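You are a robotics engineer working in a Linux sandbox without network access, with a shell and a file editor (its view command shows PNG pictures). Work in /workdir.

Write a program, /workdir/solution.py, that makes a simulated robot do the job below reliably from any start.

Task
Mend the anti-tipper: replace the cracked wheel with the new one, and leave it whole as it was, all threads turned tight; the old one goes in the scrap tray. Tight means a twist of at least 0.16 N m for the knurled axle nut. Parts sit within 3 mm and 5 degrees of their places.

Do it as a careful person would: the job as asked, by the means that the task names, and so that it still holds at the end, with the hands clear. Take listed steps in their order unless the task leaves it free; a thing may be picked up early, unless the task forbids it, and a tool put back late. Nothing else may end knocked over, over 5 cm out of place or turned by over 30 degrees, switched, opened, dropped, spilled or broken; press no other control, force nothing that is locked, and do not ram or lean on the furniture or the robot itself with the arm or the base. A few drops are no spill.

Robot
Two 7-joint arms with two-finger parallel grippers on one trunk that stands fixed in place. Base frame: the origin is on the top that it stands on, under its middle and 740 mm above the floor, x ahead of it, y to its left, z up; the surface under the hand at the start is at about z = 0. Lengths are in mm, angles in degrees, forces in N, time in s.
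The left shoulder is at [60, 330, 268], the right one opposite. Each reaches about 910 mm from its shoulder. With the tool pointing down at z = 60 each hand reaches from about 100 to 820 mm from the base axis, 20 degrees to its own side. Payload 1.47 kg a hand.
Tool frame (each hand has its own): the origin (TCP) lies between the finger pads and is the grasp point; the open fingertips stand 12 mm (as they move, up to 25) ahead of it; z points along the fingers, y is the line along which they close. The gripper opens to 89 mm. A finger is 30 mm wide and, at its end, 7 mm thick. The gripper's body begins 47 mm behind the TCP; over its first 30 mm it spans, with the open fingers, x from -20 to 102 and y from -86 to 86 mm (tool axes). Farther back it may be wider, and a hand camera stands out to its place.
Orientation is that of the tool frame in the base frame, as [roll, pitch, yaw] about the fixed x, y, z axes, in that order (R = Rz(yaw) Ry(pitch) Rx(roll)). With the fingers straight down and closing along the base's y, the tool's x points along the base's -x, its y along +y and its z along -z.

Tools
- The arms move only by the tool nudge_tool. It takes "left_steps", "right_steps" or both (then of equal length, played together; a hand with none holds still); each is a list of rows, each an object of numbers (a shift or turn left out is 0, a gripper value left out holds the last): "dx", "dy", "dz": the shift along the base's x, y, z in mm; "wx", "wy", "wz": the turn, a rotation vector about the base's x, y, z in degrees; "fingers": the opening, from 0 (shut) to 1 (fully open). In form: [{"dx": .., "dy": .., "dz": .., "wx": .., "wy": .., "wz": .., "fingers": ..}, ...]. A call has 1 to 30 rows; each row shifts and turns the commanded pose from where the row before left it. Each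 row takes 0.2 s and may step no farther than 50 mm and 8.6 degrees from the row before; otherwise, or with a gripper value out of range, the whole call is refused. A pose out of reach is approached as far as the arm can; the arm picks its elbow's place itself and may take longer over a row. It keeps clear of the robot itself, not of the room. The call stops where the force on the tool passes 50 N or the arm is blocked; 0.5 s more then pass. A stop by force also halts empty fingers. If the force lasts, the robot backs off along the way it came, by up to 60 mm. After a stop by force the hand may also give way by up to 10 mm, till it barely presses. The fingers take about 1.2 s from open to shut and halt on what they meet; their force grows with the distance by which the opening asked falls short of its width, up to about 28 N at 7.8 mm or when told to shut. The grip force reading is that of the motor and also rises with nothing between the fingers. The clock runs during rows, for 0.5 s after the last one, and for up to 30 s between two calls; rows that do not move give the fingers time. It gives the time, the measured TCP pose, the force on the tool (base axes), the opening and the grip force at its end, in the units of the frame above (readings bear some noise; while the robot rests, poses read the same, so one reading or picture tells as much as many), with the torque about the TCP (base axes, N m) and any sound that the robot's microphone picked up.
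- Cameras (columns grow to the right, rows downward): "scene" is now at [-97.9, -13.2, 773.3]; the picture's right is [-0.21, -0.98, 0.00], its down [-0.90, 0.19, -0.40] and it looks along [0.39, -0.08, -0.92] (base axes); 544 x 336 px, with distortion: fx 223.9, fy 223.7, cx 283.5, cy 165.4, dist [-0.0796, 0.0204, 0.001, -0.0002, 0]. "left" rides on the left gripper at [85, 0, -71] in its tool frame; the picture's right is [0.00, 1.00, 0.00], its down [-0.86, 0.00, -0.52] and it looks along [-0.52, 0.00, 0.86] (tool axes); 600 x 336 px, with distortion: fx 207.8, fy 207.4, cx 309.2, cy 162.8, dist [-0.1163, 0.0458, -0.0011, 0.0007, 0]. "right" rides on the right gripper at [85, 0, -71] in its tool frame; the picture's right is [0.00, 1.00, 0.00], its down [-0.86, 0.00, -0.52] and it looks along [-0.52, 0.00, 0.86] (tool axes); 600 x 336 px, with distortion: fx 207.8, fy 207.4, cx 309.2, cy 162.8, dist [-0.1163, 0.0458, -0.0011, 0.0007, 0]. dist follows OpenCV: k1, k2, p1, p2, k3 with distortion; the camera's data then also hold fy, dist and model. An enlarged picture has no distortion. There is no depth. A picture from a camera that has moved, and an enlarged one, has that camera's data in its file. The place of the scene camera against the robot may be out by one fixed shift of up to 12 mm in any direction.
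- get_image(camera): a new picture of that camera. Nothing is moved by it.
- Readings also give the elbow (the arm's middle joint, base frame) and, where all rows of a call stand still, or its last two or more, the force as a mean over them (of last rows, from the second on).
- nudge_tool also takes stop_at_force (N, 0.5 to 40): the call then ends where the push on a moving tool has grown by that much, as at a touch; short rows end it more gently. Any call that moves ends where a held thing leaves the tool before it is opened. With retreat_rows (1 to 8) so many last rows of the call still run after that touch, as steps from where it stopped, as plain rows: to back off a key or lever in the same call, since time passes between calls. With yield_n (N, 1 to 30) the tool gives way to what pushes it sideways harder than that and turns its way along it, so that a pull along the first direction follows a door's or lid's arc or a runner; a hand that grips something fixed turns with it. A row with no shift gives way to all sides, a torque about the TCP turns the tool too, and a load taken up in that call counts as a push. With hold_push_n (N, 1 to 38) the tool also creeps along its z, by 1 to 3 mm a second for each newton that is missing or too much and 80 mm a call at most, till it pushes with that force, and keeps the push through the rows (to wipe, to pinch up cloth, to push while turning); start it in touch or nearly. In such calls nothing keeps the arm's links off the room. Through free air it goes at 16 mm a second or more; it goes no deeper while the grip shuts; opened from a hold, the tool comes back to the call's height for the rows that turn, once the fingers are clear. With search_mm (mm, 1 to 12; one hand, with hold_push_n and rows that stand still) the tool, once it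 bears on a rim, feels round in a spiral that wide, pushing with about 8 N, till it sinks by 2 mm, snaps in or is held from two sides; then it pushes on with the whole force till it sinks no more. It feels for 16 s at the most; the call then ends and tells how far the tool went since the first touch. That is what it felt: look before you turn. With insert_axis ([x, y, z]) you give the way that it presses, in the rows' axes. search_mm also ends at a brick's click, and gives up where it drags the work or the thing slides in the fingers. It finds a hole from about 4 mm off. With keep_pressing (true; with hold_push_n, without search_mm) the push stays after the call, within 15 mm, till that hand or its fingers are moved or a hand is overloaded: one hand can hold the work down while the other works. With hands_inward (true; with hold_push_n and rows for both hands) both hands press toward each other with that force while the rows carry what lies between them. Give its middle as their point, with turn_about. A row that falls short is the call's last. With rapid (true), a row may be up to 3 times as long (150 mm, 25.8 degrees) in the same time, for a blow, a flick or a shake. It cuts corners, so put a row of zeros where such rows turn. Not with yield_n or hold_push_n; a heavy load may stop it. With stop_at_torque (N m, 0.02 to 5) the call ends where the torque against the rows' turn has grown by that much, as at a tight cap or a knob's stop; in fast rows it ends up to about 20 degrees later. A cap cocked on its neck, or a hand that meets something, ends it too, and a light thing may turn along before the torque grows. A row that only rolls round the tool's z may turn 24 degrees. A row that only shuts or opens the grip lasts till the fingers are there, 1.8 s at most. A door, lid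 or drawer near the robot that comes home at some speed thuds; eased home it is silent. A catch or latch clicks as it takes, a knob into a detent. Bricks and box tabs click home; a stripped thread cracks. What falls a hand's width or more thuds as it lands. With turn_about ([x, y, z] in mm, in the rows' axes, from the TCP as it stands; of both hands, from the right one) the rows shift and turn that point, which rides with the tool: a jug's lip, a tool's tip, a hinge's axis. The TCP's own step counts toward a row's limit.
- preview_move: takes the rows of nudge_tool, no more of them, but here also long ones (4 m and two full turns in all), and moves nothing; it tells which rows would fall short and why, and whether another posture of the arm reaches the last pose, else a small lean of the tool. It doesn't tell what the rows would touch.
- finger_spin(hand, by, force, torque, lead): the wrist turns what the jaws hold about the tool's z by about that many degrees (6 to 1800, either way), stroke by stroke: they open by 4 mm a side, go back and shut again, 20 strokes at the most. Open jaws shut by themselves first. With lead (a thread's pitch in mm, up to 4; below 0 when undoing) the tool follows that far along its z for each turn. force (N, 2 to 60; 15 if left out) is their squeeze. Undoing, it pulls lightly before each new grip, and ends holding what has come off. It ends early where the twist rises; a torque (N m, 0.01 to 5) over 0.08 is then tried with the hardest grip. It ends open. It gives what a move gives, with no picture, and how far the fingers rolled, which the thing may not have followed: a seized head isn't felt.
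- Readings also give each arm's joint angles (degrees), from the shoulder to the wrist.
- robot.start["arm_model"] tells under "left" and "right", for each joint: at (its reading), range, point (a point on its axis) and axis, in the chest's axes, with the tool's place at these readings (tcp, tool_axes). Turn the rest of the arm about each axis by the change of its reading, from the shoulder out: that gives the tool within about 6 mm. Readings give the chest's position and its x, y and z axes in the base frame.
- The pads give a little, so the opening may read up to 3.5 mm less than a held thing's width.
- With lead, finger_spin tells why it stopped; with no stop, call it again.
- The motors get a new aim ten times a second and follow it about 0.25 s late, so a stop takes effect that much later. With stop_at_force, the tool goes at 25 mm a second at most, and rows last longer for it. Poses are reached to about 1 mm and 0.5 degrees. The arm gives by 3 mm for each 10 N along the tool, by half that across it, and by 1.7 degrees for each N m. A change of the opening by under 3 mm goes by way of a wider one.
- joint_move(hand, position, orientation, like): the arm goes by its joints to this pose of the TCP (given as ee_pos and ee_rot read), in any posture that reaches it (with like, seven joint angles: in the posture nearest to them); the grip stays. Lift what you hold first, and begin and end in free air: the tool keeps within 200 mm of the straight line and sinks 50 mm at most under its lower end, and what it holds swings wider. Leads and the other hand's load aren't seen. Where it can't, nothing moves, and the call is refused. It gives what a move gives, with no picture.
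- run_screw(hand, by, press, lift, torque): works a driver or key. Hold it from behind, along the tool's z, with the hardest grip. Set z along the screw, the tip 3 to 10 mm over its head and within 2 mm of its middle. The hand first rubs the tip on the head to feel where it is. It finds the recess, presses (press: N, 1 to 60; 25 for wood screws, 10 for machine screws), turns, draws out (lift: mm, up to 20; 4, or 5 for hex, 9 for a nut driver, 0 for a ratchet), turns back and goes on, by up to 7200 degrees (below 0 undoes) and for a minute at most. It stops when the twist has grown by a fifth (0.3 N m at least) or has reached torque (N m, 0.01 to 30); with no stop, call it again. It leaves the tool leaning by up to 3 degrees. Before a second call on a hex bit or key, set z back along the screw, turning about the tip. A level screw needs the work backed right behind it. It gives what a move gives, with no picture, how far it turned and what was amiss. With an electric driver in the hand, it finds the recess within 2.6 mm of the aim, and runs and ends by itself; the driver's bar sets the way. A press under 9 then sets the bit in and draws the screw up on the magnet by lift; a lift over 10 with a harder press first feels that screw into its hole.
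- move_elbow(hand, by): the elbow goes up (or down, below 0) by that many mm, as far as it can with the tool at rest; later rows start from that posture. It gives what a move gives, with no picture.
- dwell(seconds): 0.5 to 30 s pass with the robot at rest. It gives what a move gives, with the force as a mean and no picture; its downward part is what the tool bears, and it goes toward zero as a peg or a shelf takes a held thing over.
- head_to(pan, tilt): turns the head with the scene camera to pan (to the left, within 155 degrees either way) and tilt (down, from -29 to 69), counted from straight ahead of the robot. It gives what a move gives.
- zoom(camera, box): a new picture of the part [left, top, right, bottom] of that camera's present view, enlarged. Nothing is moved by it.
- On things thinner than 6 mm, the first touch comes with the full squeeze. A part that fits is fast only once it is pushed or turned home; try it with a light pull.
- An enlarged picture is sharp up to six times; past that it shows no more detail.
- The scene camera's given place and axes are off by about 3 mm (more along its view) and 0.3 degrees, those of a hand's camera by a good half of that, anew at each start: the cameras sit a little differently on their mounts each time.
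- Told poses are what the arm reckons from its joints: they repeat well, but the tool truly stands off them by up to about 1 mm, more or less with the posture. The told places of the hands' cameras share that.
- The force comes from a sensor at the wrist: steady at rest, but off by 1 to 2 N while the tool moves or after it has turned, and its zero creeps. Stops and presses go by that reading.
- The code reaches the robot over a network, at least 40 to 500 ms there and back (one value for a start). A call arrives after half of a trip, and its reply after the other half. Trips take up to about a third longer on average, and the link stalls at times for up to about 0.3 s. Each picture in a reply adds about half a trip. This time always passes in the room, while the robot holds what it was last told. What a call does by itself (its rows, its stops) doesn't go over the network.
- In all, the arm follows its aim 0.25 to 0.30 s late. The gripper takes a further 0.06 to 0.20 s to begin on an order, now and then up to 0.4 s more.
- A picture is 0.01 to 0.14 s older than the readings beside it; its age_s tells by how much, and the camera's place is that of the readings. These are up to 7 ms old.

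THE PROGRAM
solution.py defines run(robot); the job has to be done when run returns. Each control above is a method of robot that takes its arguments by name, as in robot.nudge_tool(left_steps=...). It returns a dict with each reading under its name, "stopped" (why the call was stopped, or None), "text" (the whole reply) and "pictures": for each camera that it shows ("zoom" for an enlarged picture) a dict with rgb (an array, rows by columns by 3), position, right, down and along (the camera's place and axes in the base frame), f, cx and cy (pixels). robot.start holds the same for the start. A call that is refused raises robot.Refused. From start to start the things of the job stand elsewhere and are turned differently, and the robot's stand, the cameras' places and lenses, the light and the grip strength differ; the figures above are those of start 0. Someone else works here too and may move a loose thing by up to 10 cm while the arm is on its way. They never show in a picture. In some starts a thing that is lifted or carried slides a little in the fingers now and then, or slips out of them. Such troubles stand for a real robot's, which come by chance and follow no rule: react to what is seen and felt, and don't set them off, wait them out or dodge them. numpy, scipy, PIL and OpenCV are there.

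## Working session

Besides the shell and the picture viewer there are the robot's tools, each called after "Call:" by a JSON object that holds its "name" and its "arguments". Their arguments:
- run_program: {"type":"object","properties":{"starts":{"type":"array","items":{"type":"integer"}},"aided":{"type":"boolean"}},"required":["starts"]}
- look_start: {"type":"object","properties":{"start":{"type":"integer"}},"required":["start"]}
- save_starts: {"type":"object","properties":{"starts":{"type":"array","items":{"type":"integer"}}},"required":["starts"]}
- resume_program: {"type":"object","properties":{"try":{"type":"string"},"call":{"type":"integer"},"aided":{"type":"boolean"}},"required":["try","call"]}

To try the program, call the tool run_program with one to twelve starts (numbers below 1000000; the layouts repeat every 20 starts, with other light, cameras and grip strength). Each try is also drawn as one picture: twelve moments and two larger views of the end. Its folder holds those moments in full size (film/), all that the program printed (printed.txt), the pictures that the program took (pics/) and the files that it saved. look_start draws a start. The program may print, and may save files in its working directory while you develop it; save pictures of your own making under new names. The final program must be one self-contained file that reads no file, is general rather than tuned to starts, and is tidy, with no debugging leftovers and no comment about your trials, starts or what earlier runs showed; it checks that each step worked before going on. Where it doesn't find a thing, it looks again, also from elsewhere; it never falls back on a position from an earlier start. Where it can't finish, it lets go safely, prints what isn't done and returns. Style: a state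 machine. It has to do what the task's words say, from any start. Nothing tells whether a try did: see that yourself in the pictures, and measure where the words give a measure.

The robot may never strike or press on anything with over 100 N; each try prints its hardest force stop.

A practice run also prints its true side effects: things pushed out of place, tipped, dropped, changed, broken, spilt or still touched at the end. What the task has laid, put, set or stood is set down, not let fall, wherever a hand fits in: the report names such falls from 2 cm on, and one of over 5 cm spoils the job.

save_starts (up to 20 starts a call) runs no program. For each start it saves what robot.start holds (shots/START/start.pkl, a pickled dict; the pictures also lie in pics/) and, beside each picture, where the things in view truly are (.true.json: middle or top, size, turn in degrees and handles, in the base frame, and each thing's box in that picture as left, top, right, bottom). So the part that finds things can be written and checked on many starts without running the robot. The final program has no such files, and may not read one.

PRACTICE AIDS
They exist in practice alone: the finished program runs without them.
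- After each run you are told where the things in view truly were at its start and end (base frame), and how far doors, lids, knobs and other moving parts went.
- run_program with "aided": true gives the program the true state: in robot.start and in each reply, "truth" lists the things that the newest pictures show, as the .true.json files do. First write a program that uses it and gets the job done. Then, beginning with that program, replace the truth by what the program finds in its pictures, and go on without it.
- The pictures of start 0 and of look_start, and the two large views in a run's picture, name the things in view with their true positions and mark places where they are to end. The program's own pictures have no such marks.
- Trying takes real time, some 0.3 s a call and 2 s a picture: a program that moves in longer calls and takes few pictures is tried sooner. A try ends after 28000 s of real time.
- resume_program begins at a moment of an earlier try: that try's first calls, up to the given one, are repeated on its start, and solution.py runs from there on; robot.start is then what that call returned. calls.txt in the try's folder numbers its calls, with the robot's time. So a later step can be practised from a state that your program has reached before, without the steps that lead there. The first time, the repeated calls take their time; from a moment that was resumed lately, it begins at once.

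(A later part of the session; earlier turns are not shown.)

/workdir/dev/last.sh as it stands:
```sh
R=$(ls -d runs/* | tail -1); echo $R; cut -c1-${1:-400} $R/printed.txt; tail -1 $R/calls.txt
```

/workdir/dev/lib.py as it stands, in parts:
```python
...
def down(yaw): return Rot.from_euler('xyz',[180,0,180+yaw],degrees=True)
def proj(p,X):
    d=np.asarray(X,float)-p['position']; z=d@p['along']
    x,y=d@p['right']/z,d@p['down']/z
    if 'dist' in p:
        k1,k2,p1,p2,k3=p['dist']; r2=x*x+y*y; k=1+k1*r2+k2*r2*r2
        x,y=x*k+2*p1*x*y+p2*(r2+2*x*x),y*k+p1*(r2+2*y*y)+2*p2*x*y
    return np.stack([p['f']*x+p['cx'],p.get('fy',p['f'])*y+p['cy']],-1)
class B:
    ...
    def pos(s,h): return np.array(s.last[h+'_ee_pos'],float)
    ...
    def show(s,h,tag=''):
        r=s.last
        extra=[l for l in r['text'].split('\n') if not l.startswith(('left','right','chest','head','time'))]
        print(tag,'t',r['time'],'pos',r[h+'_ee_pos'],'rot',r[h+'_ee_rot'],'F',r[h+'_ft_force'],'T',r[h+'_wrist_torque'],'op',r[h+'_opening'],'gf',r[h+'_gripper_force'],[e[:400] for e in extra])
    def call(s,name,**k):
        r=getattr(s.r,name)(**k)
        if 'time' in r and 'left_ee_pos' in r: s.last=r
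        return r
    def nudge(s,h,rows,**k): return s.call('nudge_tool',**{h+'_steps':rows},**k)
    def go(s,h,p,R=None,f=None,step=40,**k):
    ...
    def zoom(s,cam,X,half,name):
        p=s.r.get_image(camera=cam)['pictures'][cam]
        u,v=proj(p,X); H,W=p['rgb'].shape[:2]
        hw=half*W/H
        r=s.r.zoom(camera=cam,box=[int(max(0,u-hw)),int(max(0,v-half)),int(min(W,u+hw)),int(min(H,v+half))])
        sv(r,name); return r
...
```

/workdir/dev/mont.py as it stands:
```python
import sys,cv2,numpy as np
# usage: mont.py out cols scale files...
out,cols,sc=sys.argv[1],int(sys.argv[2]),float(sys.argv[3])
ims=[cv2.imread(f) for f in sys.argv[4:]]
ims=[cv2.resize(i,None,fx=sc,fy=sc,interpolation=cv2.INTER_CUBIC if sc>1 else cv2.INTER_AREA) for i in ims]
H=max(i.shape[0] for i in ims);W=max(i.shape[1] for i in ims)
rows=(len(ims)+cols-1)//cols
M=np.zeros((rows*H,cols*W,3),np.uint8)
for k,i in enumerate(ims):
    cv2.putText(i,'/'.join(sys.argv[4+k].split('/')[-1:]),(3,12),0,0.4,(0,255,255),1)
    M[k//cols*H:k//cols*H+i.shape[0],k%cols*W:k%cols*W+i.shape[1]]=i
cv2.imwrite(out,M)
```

```bash
cd /workdir; cat > dev/e9.py <<'E'
def run(robot):
    b=B(robot)
    b.go('left',[300,250,380]); b.go('right',[300,-300,380])
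    def pv(h,p,yaw):
        d=np.asarray(p,float)-b.pos(h)
        cur=(b.last[h+'_ee_rot'][2]-180)
        w=(yaw-cur+180)%360-180
        r=robot.preview_move(**{h+'_steps':[dict(dx=d[0],dy=d[1],wz=w/2),dict(wz=w/2),dict(dz=d[2])]})
        print(h,p,yaw,{k:v for k,v in r.items() if k not in('pictures','truth')})
    for p in ([76,-117,24],[103,-30,24],[119,0,24],[79,227,24],[150,0,68]):
        for yaw in (0,-90,-170): pv('right',p,yaw)
        for yaw in (0,90,170): pv('left',p,yaw)
    # left hand looks level at the right gripper and the post
    r=b.call('joint_move',hand='right',position=[300,-100,250],orientation=[180,0,90]); b.show('right'); print(r['right_joint angles'])
    R=Rot.from_euler('x',-59,degrees=True)*down(90)
    print(R.as_matrix())
    r=b.call('joint_move',hand='left',position=[300,200,330],orientation=list(down(90).as_euler('xyz',degrees=True))); b.show('left'); print(r['left_joint angles'])
    R=Rot.from_euler('x',-59,degrees=True)*down(-90)
    b.go('left',[300,200,330],Rot.from_euler('x',-50,degrees=True)*down(90)); b.show('left')
    robot.get_image(camera='left')
    b.go('left',[300,200,330],down(90))
    b.go('left',[250,250,330],down(150))
    robot.get_image(camera='left')
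    robot.get_image(camera='scene')
E
cat dev/lib.py dev/e9.py > solution.py
```

```text
(no output)
```

Call:
{"name": "run_program", "arguments": {"starts": [0], "aided": true}}

```text
start 0: the program ran to its end; ended at 25 s after 40 calls; force stops 0; side effects: none; picture: runs/012_start0/film.png
truly, at the start (base frame, mm): new wheel middle [271.0, -8.0, 11.0], turned 129.0 degrees; knurled axle nut middle [250.0, -100.0, 74.0], turned -90.0 degrees; axle cap middle [250.0, -100.0, 89.0], turned -90.0 degrees; cracked wheel middle [250.0, -100.0, 55.0], turned -90.0 degrees; scrap tray top [233.0, 183.0, 4.0], turned -69.0 degrees; wheel leaflet middle [518.0, -142.0, 133.0], turned -82.0 degrees; angle bracket middle [435.0, 220.0, 30.0], turned -65.0 degrees; safety goggles middle [540.0, 230.0, 37.0], turned -96.0 degrees; masking tape middle [540.0, -440.0, 13.0], turned -90.0 degrees; scrap tray middle [233.0, 183.0, 15.0], turned -69.0 degrees; marker pen middle [435.0, -490.0, 9.0], turned -82.0 degrees; tape measure middle [670.0, -430.0, 33.0], turned -70.0 degrees; sanding block middle [430.0, 370.0, 15.0], turned -78.0 degrees; box of wood screws middle [665.0, 220.0, 26.0], turned -85.0 degrees
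truly, at the end (base frame, mm): new wheel middle [271.0, -8.0, 11.0], turned 129.0 degrees; knurled axle nut middle [250.0, -100.0, 74.0], turned -90.0 degrees; axle cap middle [250.0, -100.0, 89.0], turned -90.0 degrees; cracked wheel middle [250.0, -100.0, 55.0], turned -90.0 degrees; scrap tray top [233.0, 183.0, 4.0], turned -69.0 degrees; wheel leaflet middle [518.0, -142.0, 133.0], turned -82.0 degrees; scrap tray middle [233.0, 183.0, 15.0], turned -69.0 degrees; angle bracket middle [435.0, 220.0, 30.0], turned -65.0 degrees; sanding block middle [430.0, 370.0, 15.0], turned -78.0 degrees; safety goggles middle [540.0, 230.0, 37.0], turned -96.0 degrees; glue bottle middle [530.0, 400.0, 88.0], turned -80.0 degrees
'stopped': None, 'text': "left hand would fall short: row 3 (row 3: the arm would meet the robot's body; short by 289.0 mm and 0.0 degrees; no clear posture reaches the last pose from here)", 'left hand would fall short': "row 3 (row 3: the arm would meet the robot's body; short by 289.0 mm and 0.0 degrees; no clear posture reaches the last pose from here)"}
left [79, 227, 24] 90 {'stopped': None, 'text': "left hand would fall short: row 3 (row 3: the arm would meet the robot's body; short by 200.0 mm and 0.0 degrees; no clear posture reaches the last pose from here; it does with the tool turned by [11.0, 11.0, 0.0] degrees about the base axes)", 'left hand would fall short': "row 3 (row 3: the arm would meet the robot's body; short by 200.0 mm and 0.0 degrees; no clear posture reaches the last pose from here; it does with the tool turned by [11.0, 11.0, 0.0] degrees about the base axes)"}
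left [79, 227, 24] 170 {'stopped': None, 'text': "left hand would fall short: row 3 (row 3: the arm would meet the robot's body; short by 289.0 mm and 0.0 degrees; no clear posture reaches the last pose from here)", 'left hand would fall short': "row 3 (row 3: the arm would meet the robot's body; short by 289.0 mm and 0.0 degrees; no clear posture reaches the last pose from here)"}
right [150, 0, 68] 0 {'stopped': None, 'text': 'every row is in reach', 'every row is in reach': ''}
right [150, 0, 68] -90 {'stopped': None, 'text': 'every row is in reach', 'every row is in reach': ''}
right [150, 0, 68] -170 {'stopped': None, 'text': 'every row is in reach', 'every row is in reach': ''}
left [150, 0, 68] 0 {'stopped': None, 'text': 'every row is in reach', 'every row is in reach': ''}
left [150, 0, 68] 90 {'stopped': None, 'text': 'every row is in reach', 'every row is in reach': ''}
left [150, 0, 68] 170 {'stopped': None, 'text': 'every row is in reach', 'every row is in reach': ''}
 t 14.1 pos [299.7, -99.8, 250.0] rot [-179.9, 0.1, 90.0] F [0.0, -1.3, 0.4] T [0.17, 0.04, 0.09] op 88.9 gf 0.0 []
[-1.0, -35.9, 37.0, 138.5, 21.6, 72.8, -66.3]
[[-6.93889390e-17 -1.00000000e+00 -1.66533454e-16]
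 [-5.15038075e-01  1.52655666e-16 -8.57167301e-01]
 [ 8.57167301e-01  0.00000000e+00 -5.15038075e-01]]
 t 16.5 pos [300.5, 200.0, 329.6] rot [179.8, 0.2, -89.6] F [-0.2, 0.3, 0.0] T [-0.07, -0.09, -0.03] op 88.9 gf 0.1 []
[-15.4, -47.9, 27.7, 133.6, 20.0, 91.0, -85.3]
 t 18.7 pos [299.6, 199.8, 331.2] rot [-179.0, -50.4, -90.8] F [0.0, 0.2, 0.1] T [-0.03, -0.09, 0.0] op 88.9 gf 0.1 []
```

```bash
cd /workdir; bash dev/last.sh 700 | head -50;  R=$(ls -d runs/* | tail -1); ls $R/pics
```

```text
runs/012_start0
right [76, -117, 24] 0 {'stopped': None, 'text': 'every row is in reach', 'every row is in reach': ''}
right [76, -117, 24] -90 {'stopped': None, 'text': 'every row is in reach', 'every row is in reach': ''}
right [76, -117, 24] -170 {'stopped': None, 'text': 'every row is in reach', 'every row is in reach': ''}
left [76, -117, 24] 0 {'stopped': None, 'text': 'every row is in reach', 'every row is in reach': ''}
left [76, -117, 24] 90 {'stopped': None, 'text': 'every row is in reach', 'every row is in reach': ''}
left [76, -117, 24] 170 {'stopped': None, 'text': 'every row is in reach', 'every row is in reach': ''}
right [103, -30, 24] 0 {'stopped': None, 'text': "right hand would fall short: row 3 (row 3: the arm would meet the robot's body; short by 40.0 mm and 0.0 degrees; no clear posture reaches the last pose from here; it does with the tool turned by [0.0, 15.0, 0.0] degrees about the base axes)", 'right hand would fall short': "row 3 (row 3: the arm would meet the robot's body; short by 40.0 mm and 0.0 degrees; no clear posture reaches the last pose from here; it does with the tool turned by [0.0, 15.0, 0.0] degrees about the base axes)"}
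right [103, -30, 24] -90 {'stopped': None, 'text': "right hand would fall short: row 3 (row 3: the arm would meet the robot's body; short by 35.0 mm and 0.0 degrees; no clear posture reaches the last pose from here; it does with the tool turned by [0.0, 30.0, 0.0] degrees about the base axes)", 'right hand would fall short': "row 3 (row 3: the arm would meet the robot's body; short by 35.0 mm and 0.0 degrees; no clear posture reaches the last pose from here; it does with the tool turned by [0.0, 30.0, 0.0] degrees about the base axes)"}
right [103, -30, 24] -170 {'stopped': None, 'text': 'every row is in reach', 'every row is in reach': ''}
left [103, -30, 24] 0 {'stopped': None, 'text': "left hand would fall short: row 3 (row 3: the arm would meet the robot's body; short by 42.0 mm and 0.0 degrees; no clear posture reaches the last pose from here; it does with the tool turned by [0.0, 15.0, 0.0] degrees about the base axes)", 'left hand would fall short': "row 3 (row 3: the arm would meet the robot's body; short by 42.0 mm and 0.0 degrees; no clear posture reaches the last pose from here; it does with the tool turned by [0.0, 15.0, 0.0] degrees about the base axes)"}
left [103, -30, 24] 90 {'stopped': None, 'text': "left hand would fall short: row 3 (row 3: the arm would meet the robot's body; short by 35.0 mm and 0.0 degrees; no clear posture reaches the last pose from here; it does with the tool turned by [0.0, 30.0, 0.0] degrees about the base axes)", 'left hand would fall short': "row 3 (row 3: the arm would meet the robot's body; short by 35.0 mm and 0.0 degrees; no clear posture reaches the last pose from here; it does with the tool turned by [0.0, 30.0, 0.0] degrees about the base axes)"}
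left [103, -30, 24] 170 {'stopped': None, 'text': 'every row is in reach', 'every row is in reach': ''}
right [119, 0, 24] 0 {'stopped': None, 'text': "right hand would fall short: row 3 (row 3: the arm would meet the robot's body; short by 24.0 mm and 0.0 degrees; no clear posture reaches the last pose from here; it does with the tool turned by [-11.0, 11.0, 0.0] degrees about the base axes)", 'right hand would fall short': "row 3 (row 3: the arm would meet the robot's body; short by 24.0 mm and 0.0 degrees; no clear posture reaches the last pose from here; it does with the tool turned by [-11.0, 11.0, 0.0] degrees about the base axes)"}
right [119, 0, 24] -90 {'stopped': None, 'text': 'every row is in reach', 'every row is in reach': ''}
right [119, 0, 24] -170 {'stopped': None, 'text': 'every row is in reach', 'every row is in reach': ''}
left [119, 0, 24] 0 {'stopped': None, 'text': "left hand would fall short: row 3 (row 3: the arm would meet the robot's body; short by 25.0 mm and 0.0 degrees; no clear posture reaches the last pose from here; it does with the tool turned by [-11.0, 11.0, 0.0] degrees about the base axes)", 'left hand would fall short': "row 3 (row 3: the arm would meet the robot's body; short by 25.0 mm and 0.0 degrees; no clear posture reaches the last pose from here; it does with the tool turned by [-11.0, 11.0, 0.0] degrees about the base axes)"}
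left [119, 0, 24] 90 {'stopped': None, 'text': 'every row is in reach', 'every row is in reach': ''}
left [119, 0, 24] 170 {'stopped': None, 'text': 'every row is in reach', 'every row is in reach': ''}
right [79, 227, 24] 0 {'stopped': None, 'text': 'right hand would fall short: row 3 (row 3: the arm would meet the other arm; short by 306.0 mm and 0.0 degrees; no clear posture reaches the last pose from here)', 'right hand would fall short': 'row 3 (row 3: the arm would meet the other arm; short by 306.0 mm and 0.0 degrees; no clear posture reaches the last pose from here)'}
right [79, 227, 24] -90 {'stopped': None, 'text': 'right hand would fall short: row 3 (row 3: the arm would meet the other arm; short by 308.0 mm and 0.0 degrees; no clear posture reaches the last pose from here)', 'right hand would fall short': 'row 3 (row 3: the arm would meet the other arm; short by 308.0 mm and 0.0 degrees; no clear posture reaches the last pose from here)'}
right [79, 227, 24] -170 {'stopped': None, 'text': 'right hand would fall short: row 3 (row 3: the arm would meet the other arm; short by 307.0 mm and 0.0 degrees; no clear posture reaches the last pose from here)', 'right hand would fall short': 'row 3 (row 3: the arm would meet the other arm; short by 307.0 mm and 0.0 degrees; no clear posture reaches the last pose from here)'}
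left [79, 227, 24] 0 {'stopped': None, 'text': "left hand would fall short: row 3 (row 3: the arm would meet the robot's body; short by 289.0 mm and 0.0 degrees; no clear posture reaches the last pose from here)", 'left hand would fall short': "row 3 (row 3: the arm would meet the robot's body; short by 289.0 mm and 0.0 degrees; no clear posture reaches the last pose from here)"}
left [79, 227, 24] 90 {'stopped': None, 'text': "left hand would fall short: row 3 (row 3: the arm would meet the robot's body; short by 200.0 mm and 0.0 degrees; no clear posture reaches the last pose from here; it does with the tool turned by [11.0, 11.0, 0.0] degrees about the base axes)", 'left hand would fall short': "row 3 (row 3: the arm would meet the robot's body; short by 200.0 mm and 0.0 degrees; no clear posture reaches the last pose from here; it does with the tool turned by [11.0, 11.0, 0.0] degrees about the base axes)"}
left [79, 227, 24] 170 {'stopped': None, 'text': "left hand would fall short: row 3 (row 3: the arm would meet the robot's body; short by 289.0 mm and 0.0 degrees; no clear posture reaches the last pose from here)", 'left hand would fall short': "row 3 (row 3: the arm would meet the robot's body; short by 289.0 mm and 0.0 degrees; no clear posture reaches the last pose from here)"}
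right [150, 0, 68] 0 {'stopped': None, 'text': 'every row is in reach', 'every row is in reach': ''}
right [150, 0, 68] -90 {'stopped': None, 'text': 'every row is in reach', 'every row is in reach': ''}
right [150, 0, 68] -170 {'stopped': None, 'text': 'every row is in reach', 'every row is in reach': ''}
left [150, 0, 68] 0 {'stopped': None, 'text': 'every row is in reach', 'every row is in reach': ''}
left [150, 0, 68] 90 {'stopped': None, 'text': 'every row is in reach', 'every row is in reach': ''}
left [150, 0, 68] 170 {'stopped': None, 'text': 'every row is in reach', 'every row is in reach': ''}
 t 14.1 pos [299.7, -99.8, 250.0] rot [-179.9, 0.1, 90.0] F [0.0, -1.3, 0.4] T [0.17, 0.04, 0.09] op 88.9 gf 0.0 []
[-1.0, -35.9, 37.0, 138.5, 21.6, 72.8, -66.3]
[[-6.93889390e-17 -1.00000000e+00 -1.66533454e-16]
 [-5.15038075e-01  1.52655666e-16 -8.57167301e-01]
 [ 8.57167301e-01  0.00000000e+00 -5.15038075e-01]]
 t 16.5 pos [300.5, 200.0, 329.6] rot [179.8, 0.2, -89.6] F [-0.2, 0.3, 0.0] T [-0.07, -0.09, -0.03] op 88.9 gf 0.1 []
[-15.4, -47.9, 27.7, 133.6, 20.0, 91.0, -85.3]
 t 18.7 pos [299.6, 199.8, 331.2] rot [-179.0, -50.4, -90.8] F [0.0, 0.2, 0.1] T [-0.03, -0.09, 0.0] op 88.9 gf 0.1 []
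40 24.3 s get_image
000_left.json
000_left.png
000_right.json
000_right.png
000_scene.json
000_scene.png
039_left.json
039_left.png
043_left.json
043_left.png
044_scene.json
044_scene.png
```

```bash
cd /workdir; R=runs/012_start0; python3 dev/mont.py pics/v.png 2 1.5 $R/pics/039_left.png $R/pics/043_left.png $R/pics/044_scene.png; cat $R/pics/039_left.json; cat $R/pics/043_left.json
```

```text
{"position": [298.5, 199.5, 441.9], "right": [-0.9999, 0.0007, -0.0105], "down": [0.0041, 0.9442, -0.3294], "along": [0.0097, -0.3294, -0.9442], "f": 207.8, "cx": 309.2, "cy": 162.8, "fy": 207.4, "dist": [-0.1163, 0.0458, -0.0011, 0.0007, 0], "model": "radial", "age_s": 0.137}{"position": [324.8, 207.7, 400.0], "right": [-0.4959, -0.8684, 0.0031], "down": [-0.7419, 0.4255, 0.5183], "along": [-0.4513, 0.2547, -0.8552], "f": 207.8, "cx": 309.2, "cy": 162.8, "fy": 207.4, "dist": [-0.1163, 0.0458, -0.0011, 0.0007, 0], "model": "radial", "age_s": 0.134}
```

View /workdir/pics/v.png

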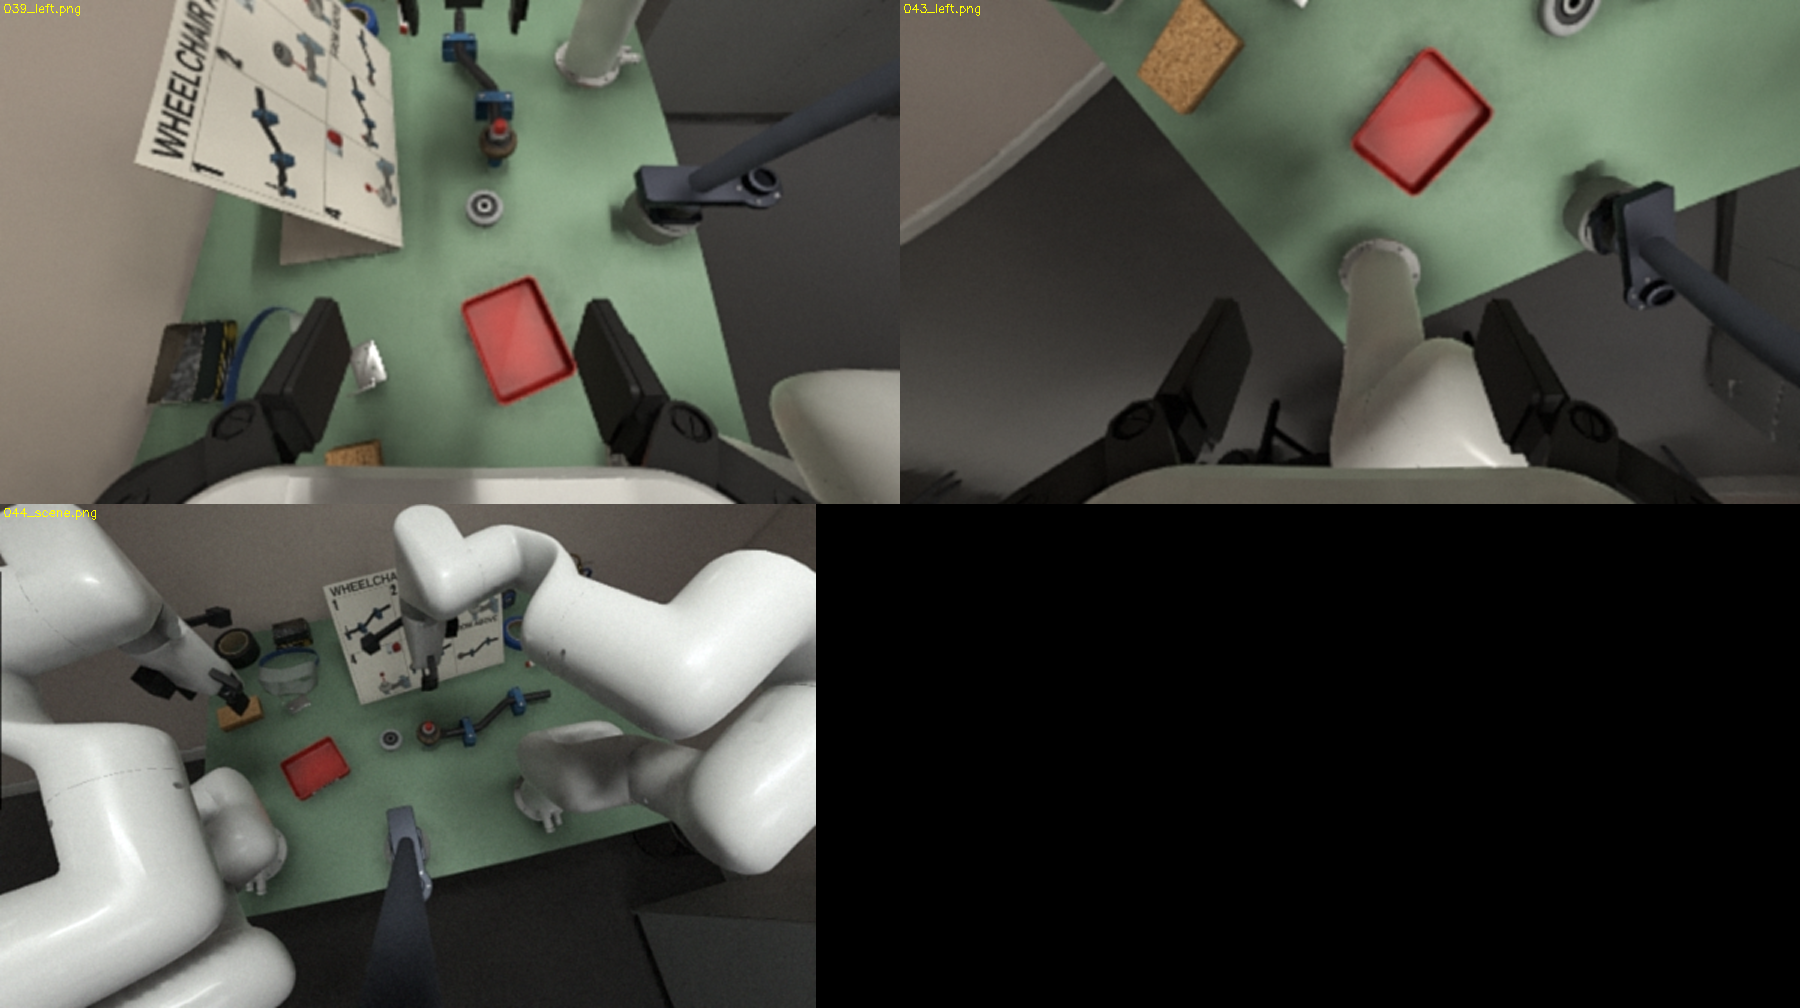

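```bash
cd /workdir; cat > dev/e10.py <<'E'
import json
SH={'left':np.array([60,330.]),'right':np.array([60,-330.])}
def phi(h,p): d=np.asarray(p[:2])-SH[h]; return np.degrees(np.arctan2(d[1],d[0]))
def alpha(b,h):
    a=b.last[h+'_ee_rot'][2]; w=b.last[h+'_joint angles'][6]*(1 if h=='left' else -1)
    return a+360*round((phi(h,b.pos(h))+w-a)/360)
def rowsto(b,h,p,a,n=None):
    d=np.asarray(p,float)-b.pos(h); w=a-alpha(b,h)
    n=n or int(max(1,np.ceil(np.linalg.norm(d)/45),np.ceil(abs(w)/8.4)))
    return [dict(dx=d[0]/n,dy=d[1]/n,dz=d[2]/n,wz=w/n)]*n
def go(b,h,p,a):
    rows=rowsto(b,h,p,a)
    for i in range(0,len(rows),30): b.nudge(h,rows[i:i+30])
def run(robot):
    b=B(robot)
    T={t['name']:t for t in robot.start['truth'] if 'centre' in t}
    b.call('nudge_tool',left_steps=rowsto(b,'left',[300,360,350],0,30),right_steps=rowsto(b,'right',[300,-360,350],0,30))
    print(b.last['left_joint angles'],b.last['right_joint angles'],b.last['left_elbow'],b.last['right_elbow'],b.last['left_ee_pos'],b.last['left_ee_rot'],b.last['right_ee_pos'],b.last['right_ee_rot'])
    robot.head_to(pan=0,tilt=67)
    r=robot.get_image(camera='scene'); p=r['pictures']['scene']
    T.update({t['name']:t for t in r['truth'] if 'centre' in t})
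    for y0,y1 in ((400,-30),(200,-200),(30,-400)):
        uv=proj(p,[[x,y,0] for x in (40,420) for y in (y0,y1)])
        r=robot.zoom(camera='scene',box=[int(uv[:,0].min()),int(uv[:,1].min()),int(uv[:,0].max()),int(uv[:,1].max())])
        T.update({t['name']:t for t in r['truth'] if 'centre' in t})
    json.dump(T,open('truth.json','w'))
    A=np.array(T['axle cap']['centre'])
    def pv(h,p,a):
        r0=rowsto(b,h,[p[0],p[1],170],a,2)
        r=robot.preview_move(**{h+'_steps':r0+[dict(dz=p[2]-170)]})
        print(h,p,a,r['text'][:260])
    W=T['new wheel']['centre']
    if W[0]<135:
        for h in ('left','right'):
            for a in (-90,-45,0,45,90): pv(h,[W[0],W[1],24],a)
    h='right' if A[1]<=0 else 'left'
    a=90 if h=='right' else -90
    go(b,h,[A[0],A[1],200],a); print(b.last[h+'_joint angles'],b.pos(h))
    b.zoom(h,[A[0],A[1],80],45,'a.png')
    go(b,h,[A[0],A[1],135],a); print(b.last[h+'_joint angles'],b.pos(h))
    b.zoom(h,[A[0],A[1],80],45,'b.png')
E
cat dev/lib.py dev/e10.py > solution.py
```

```text
(no output)
```

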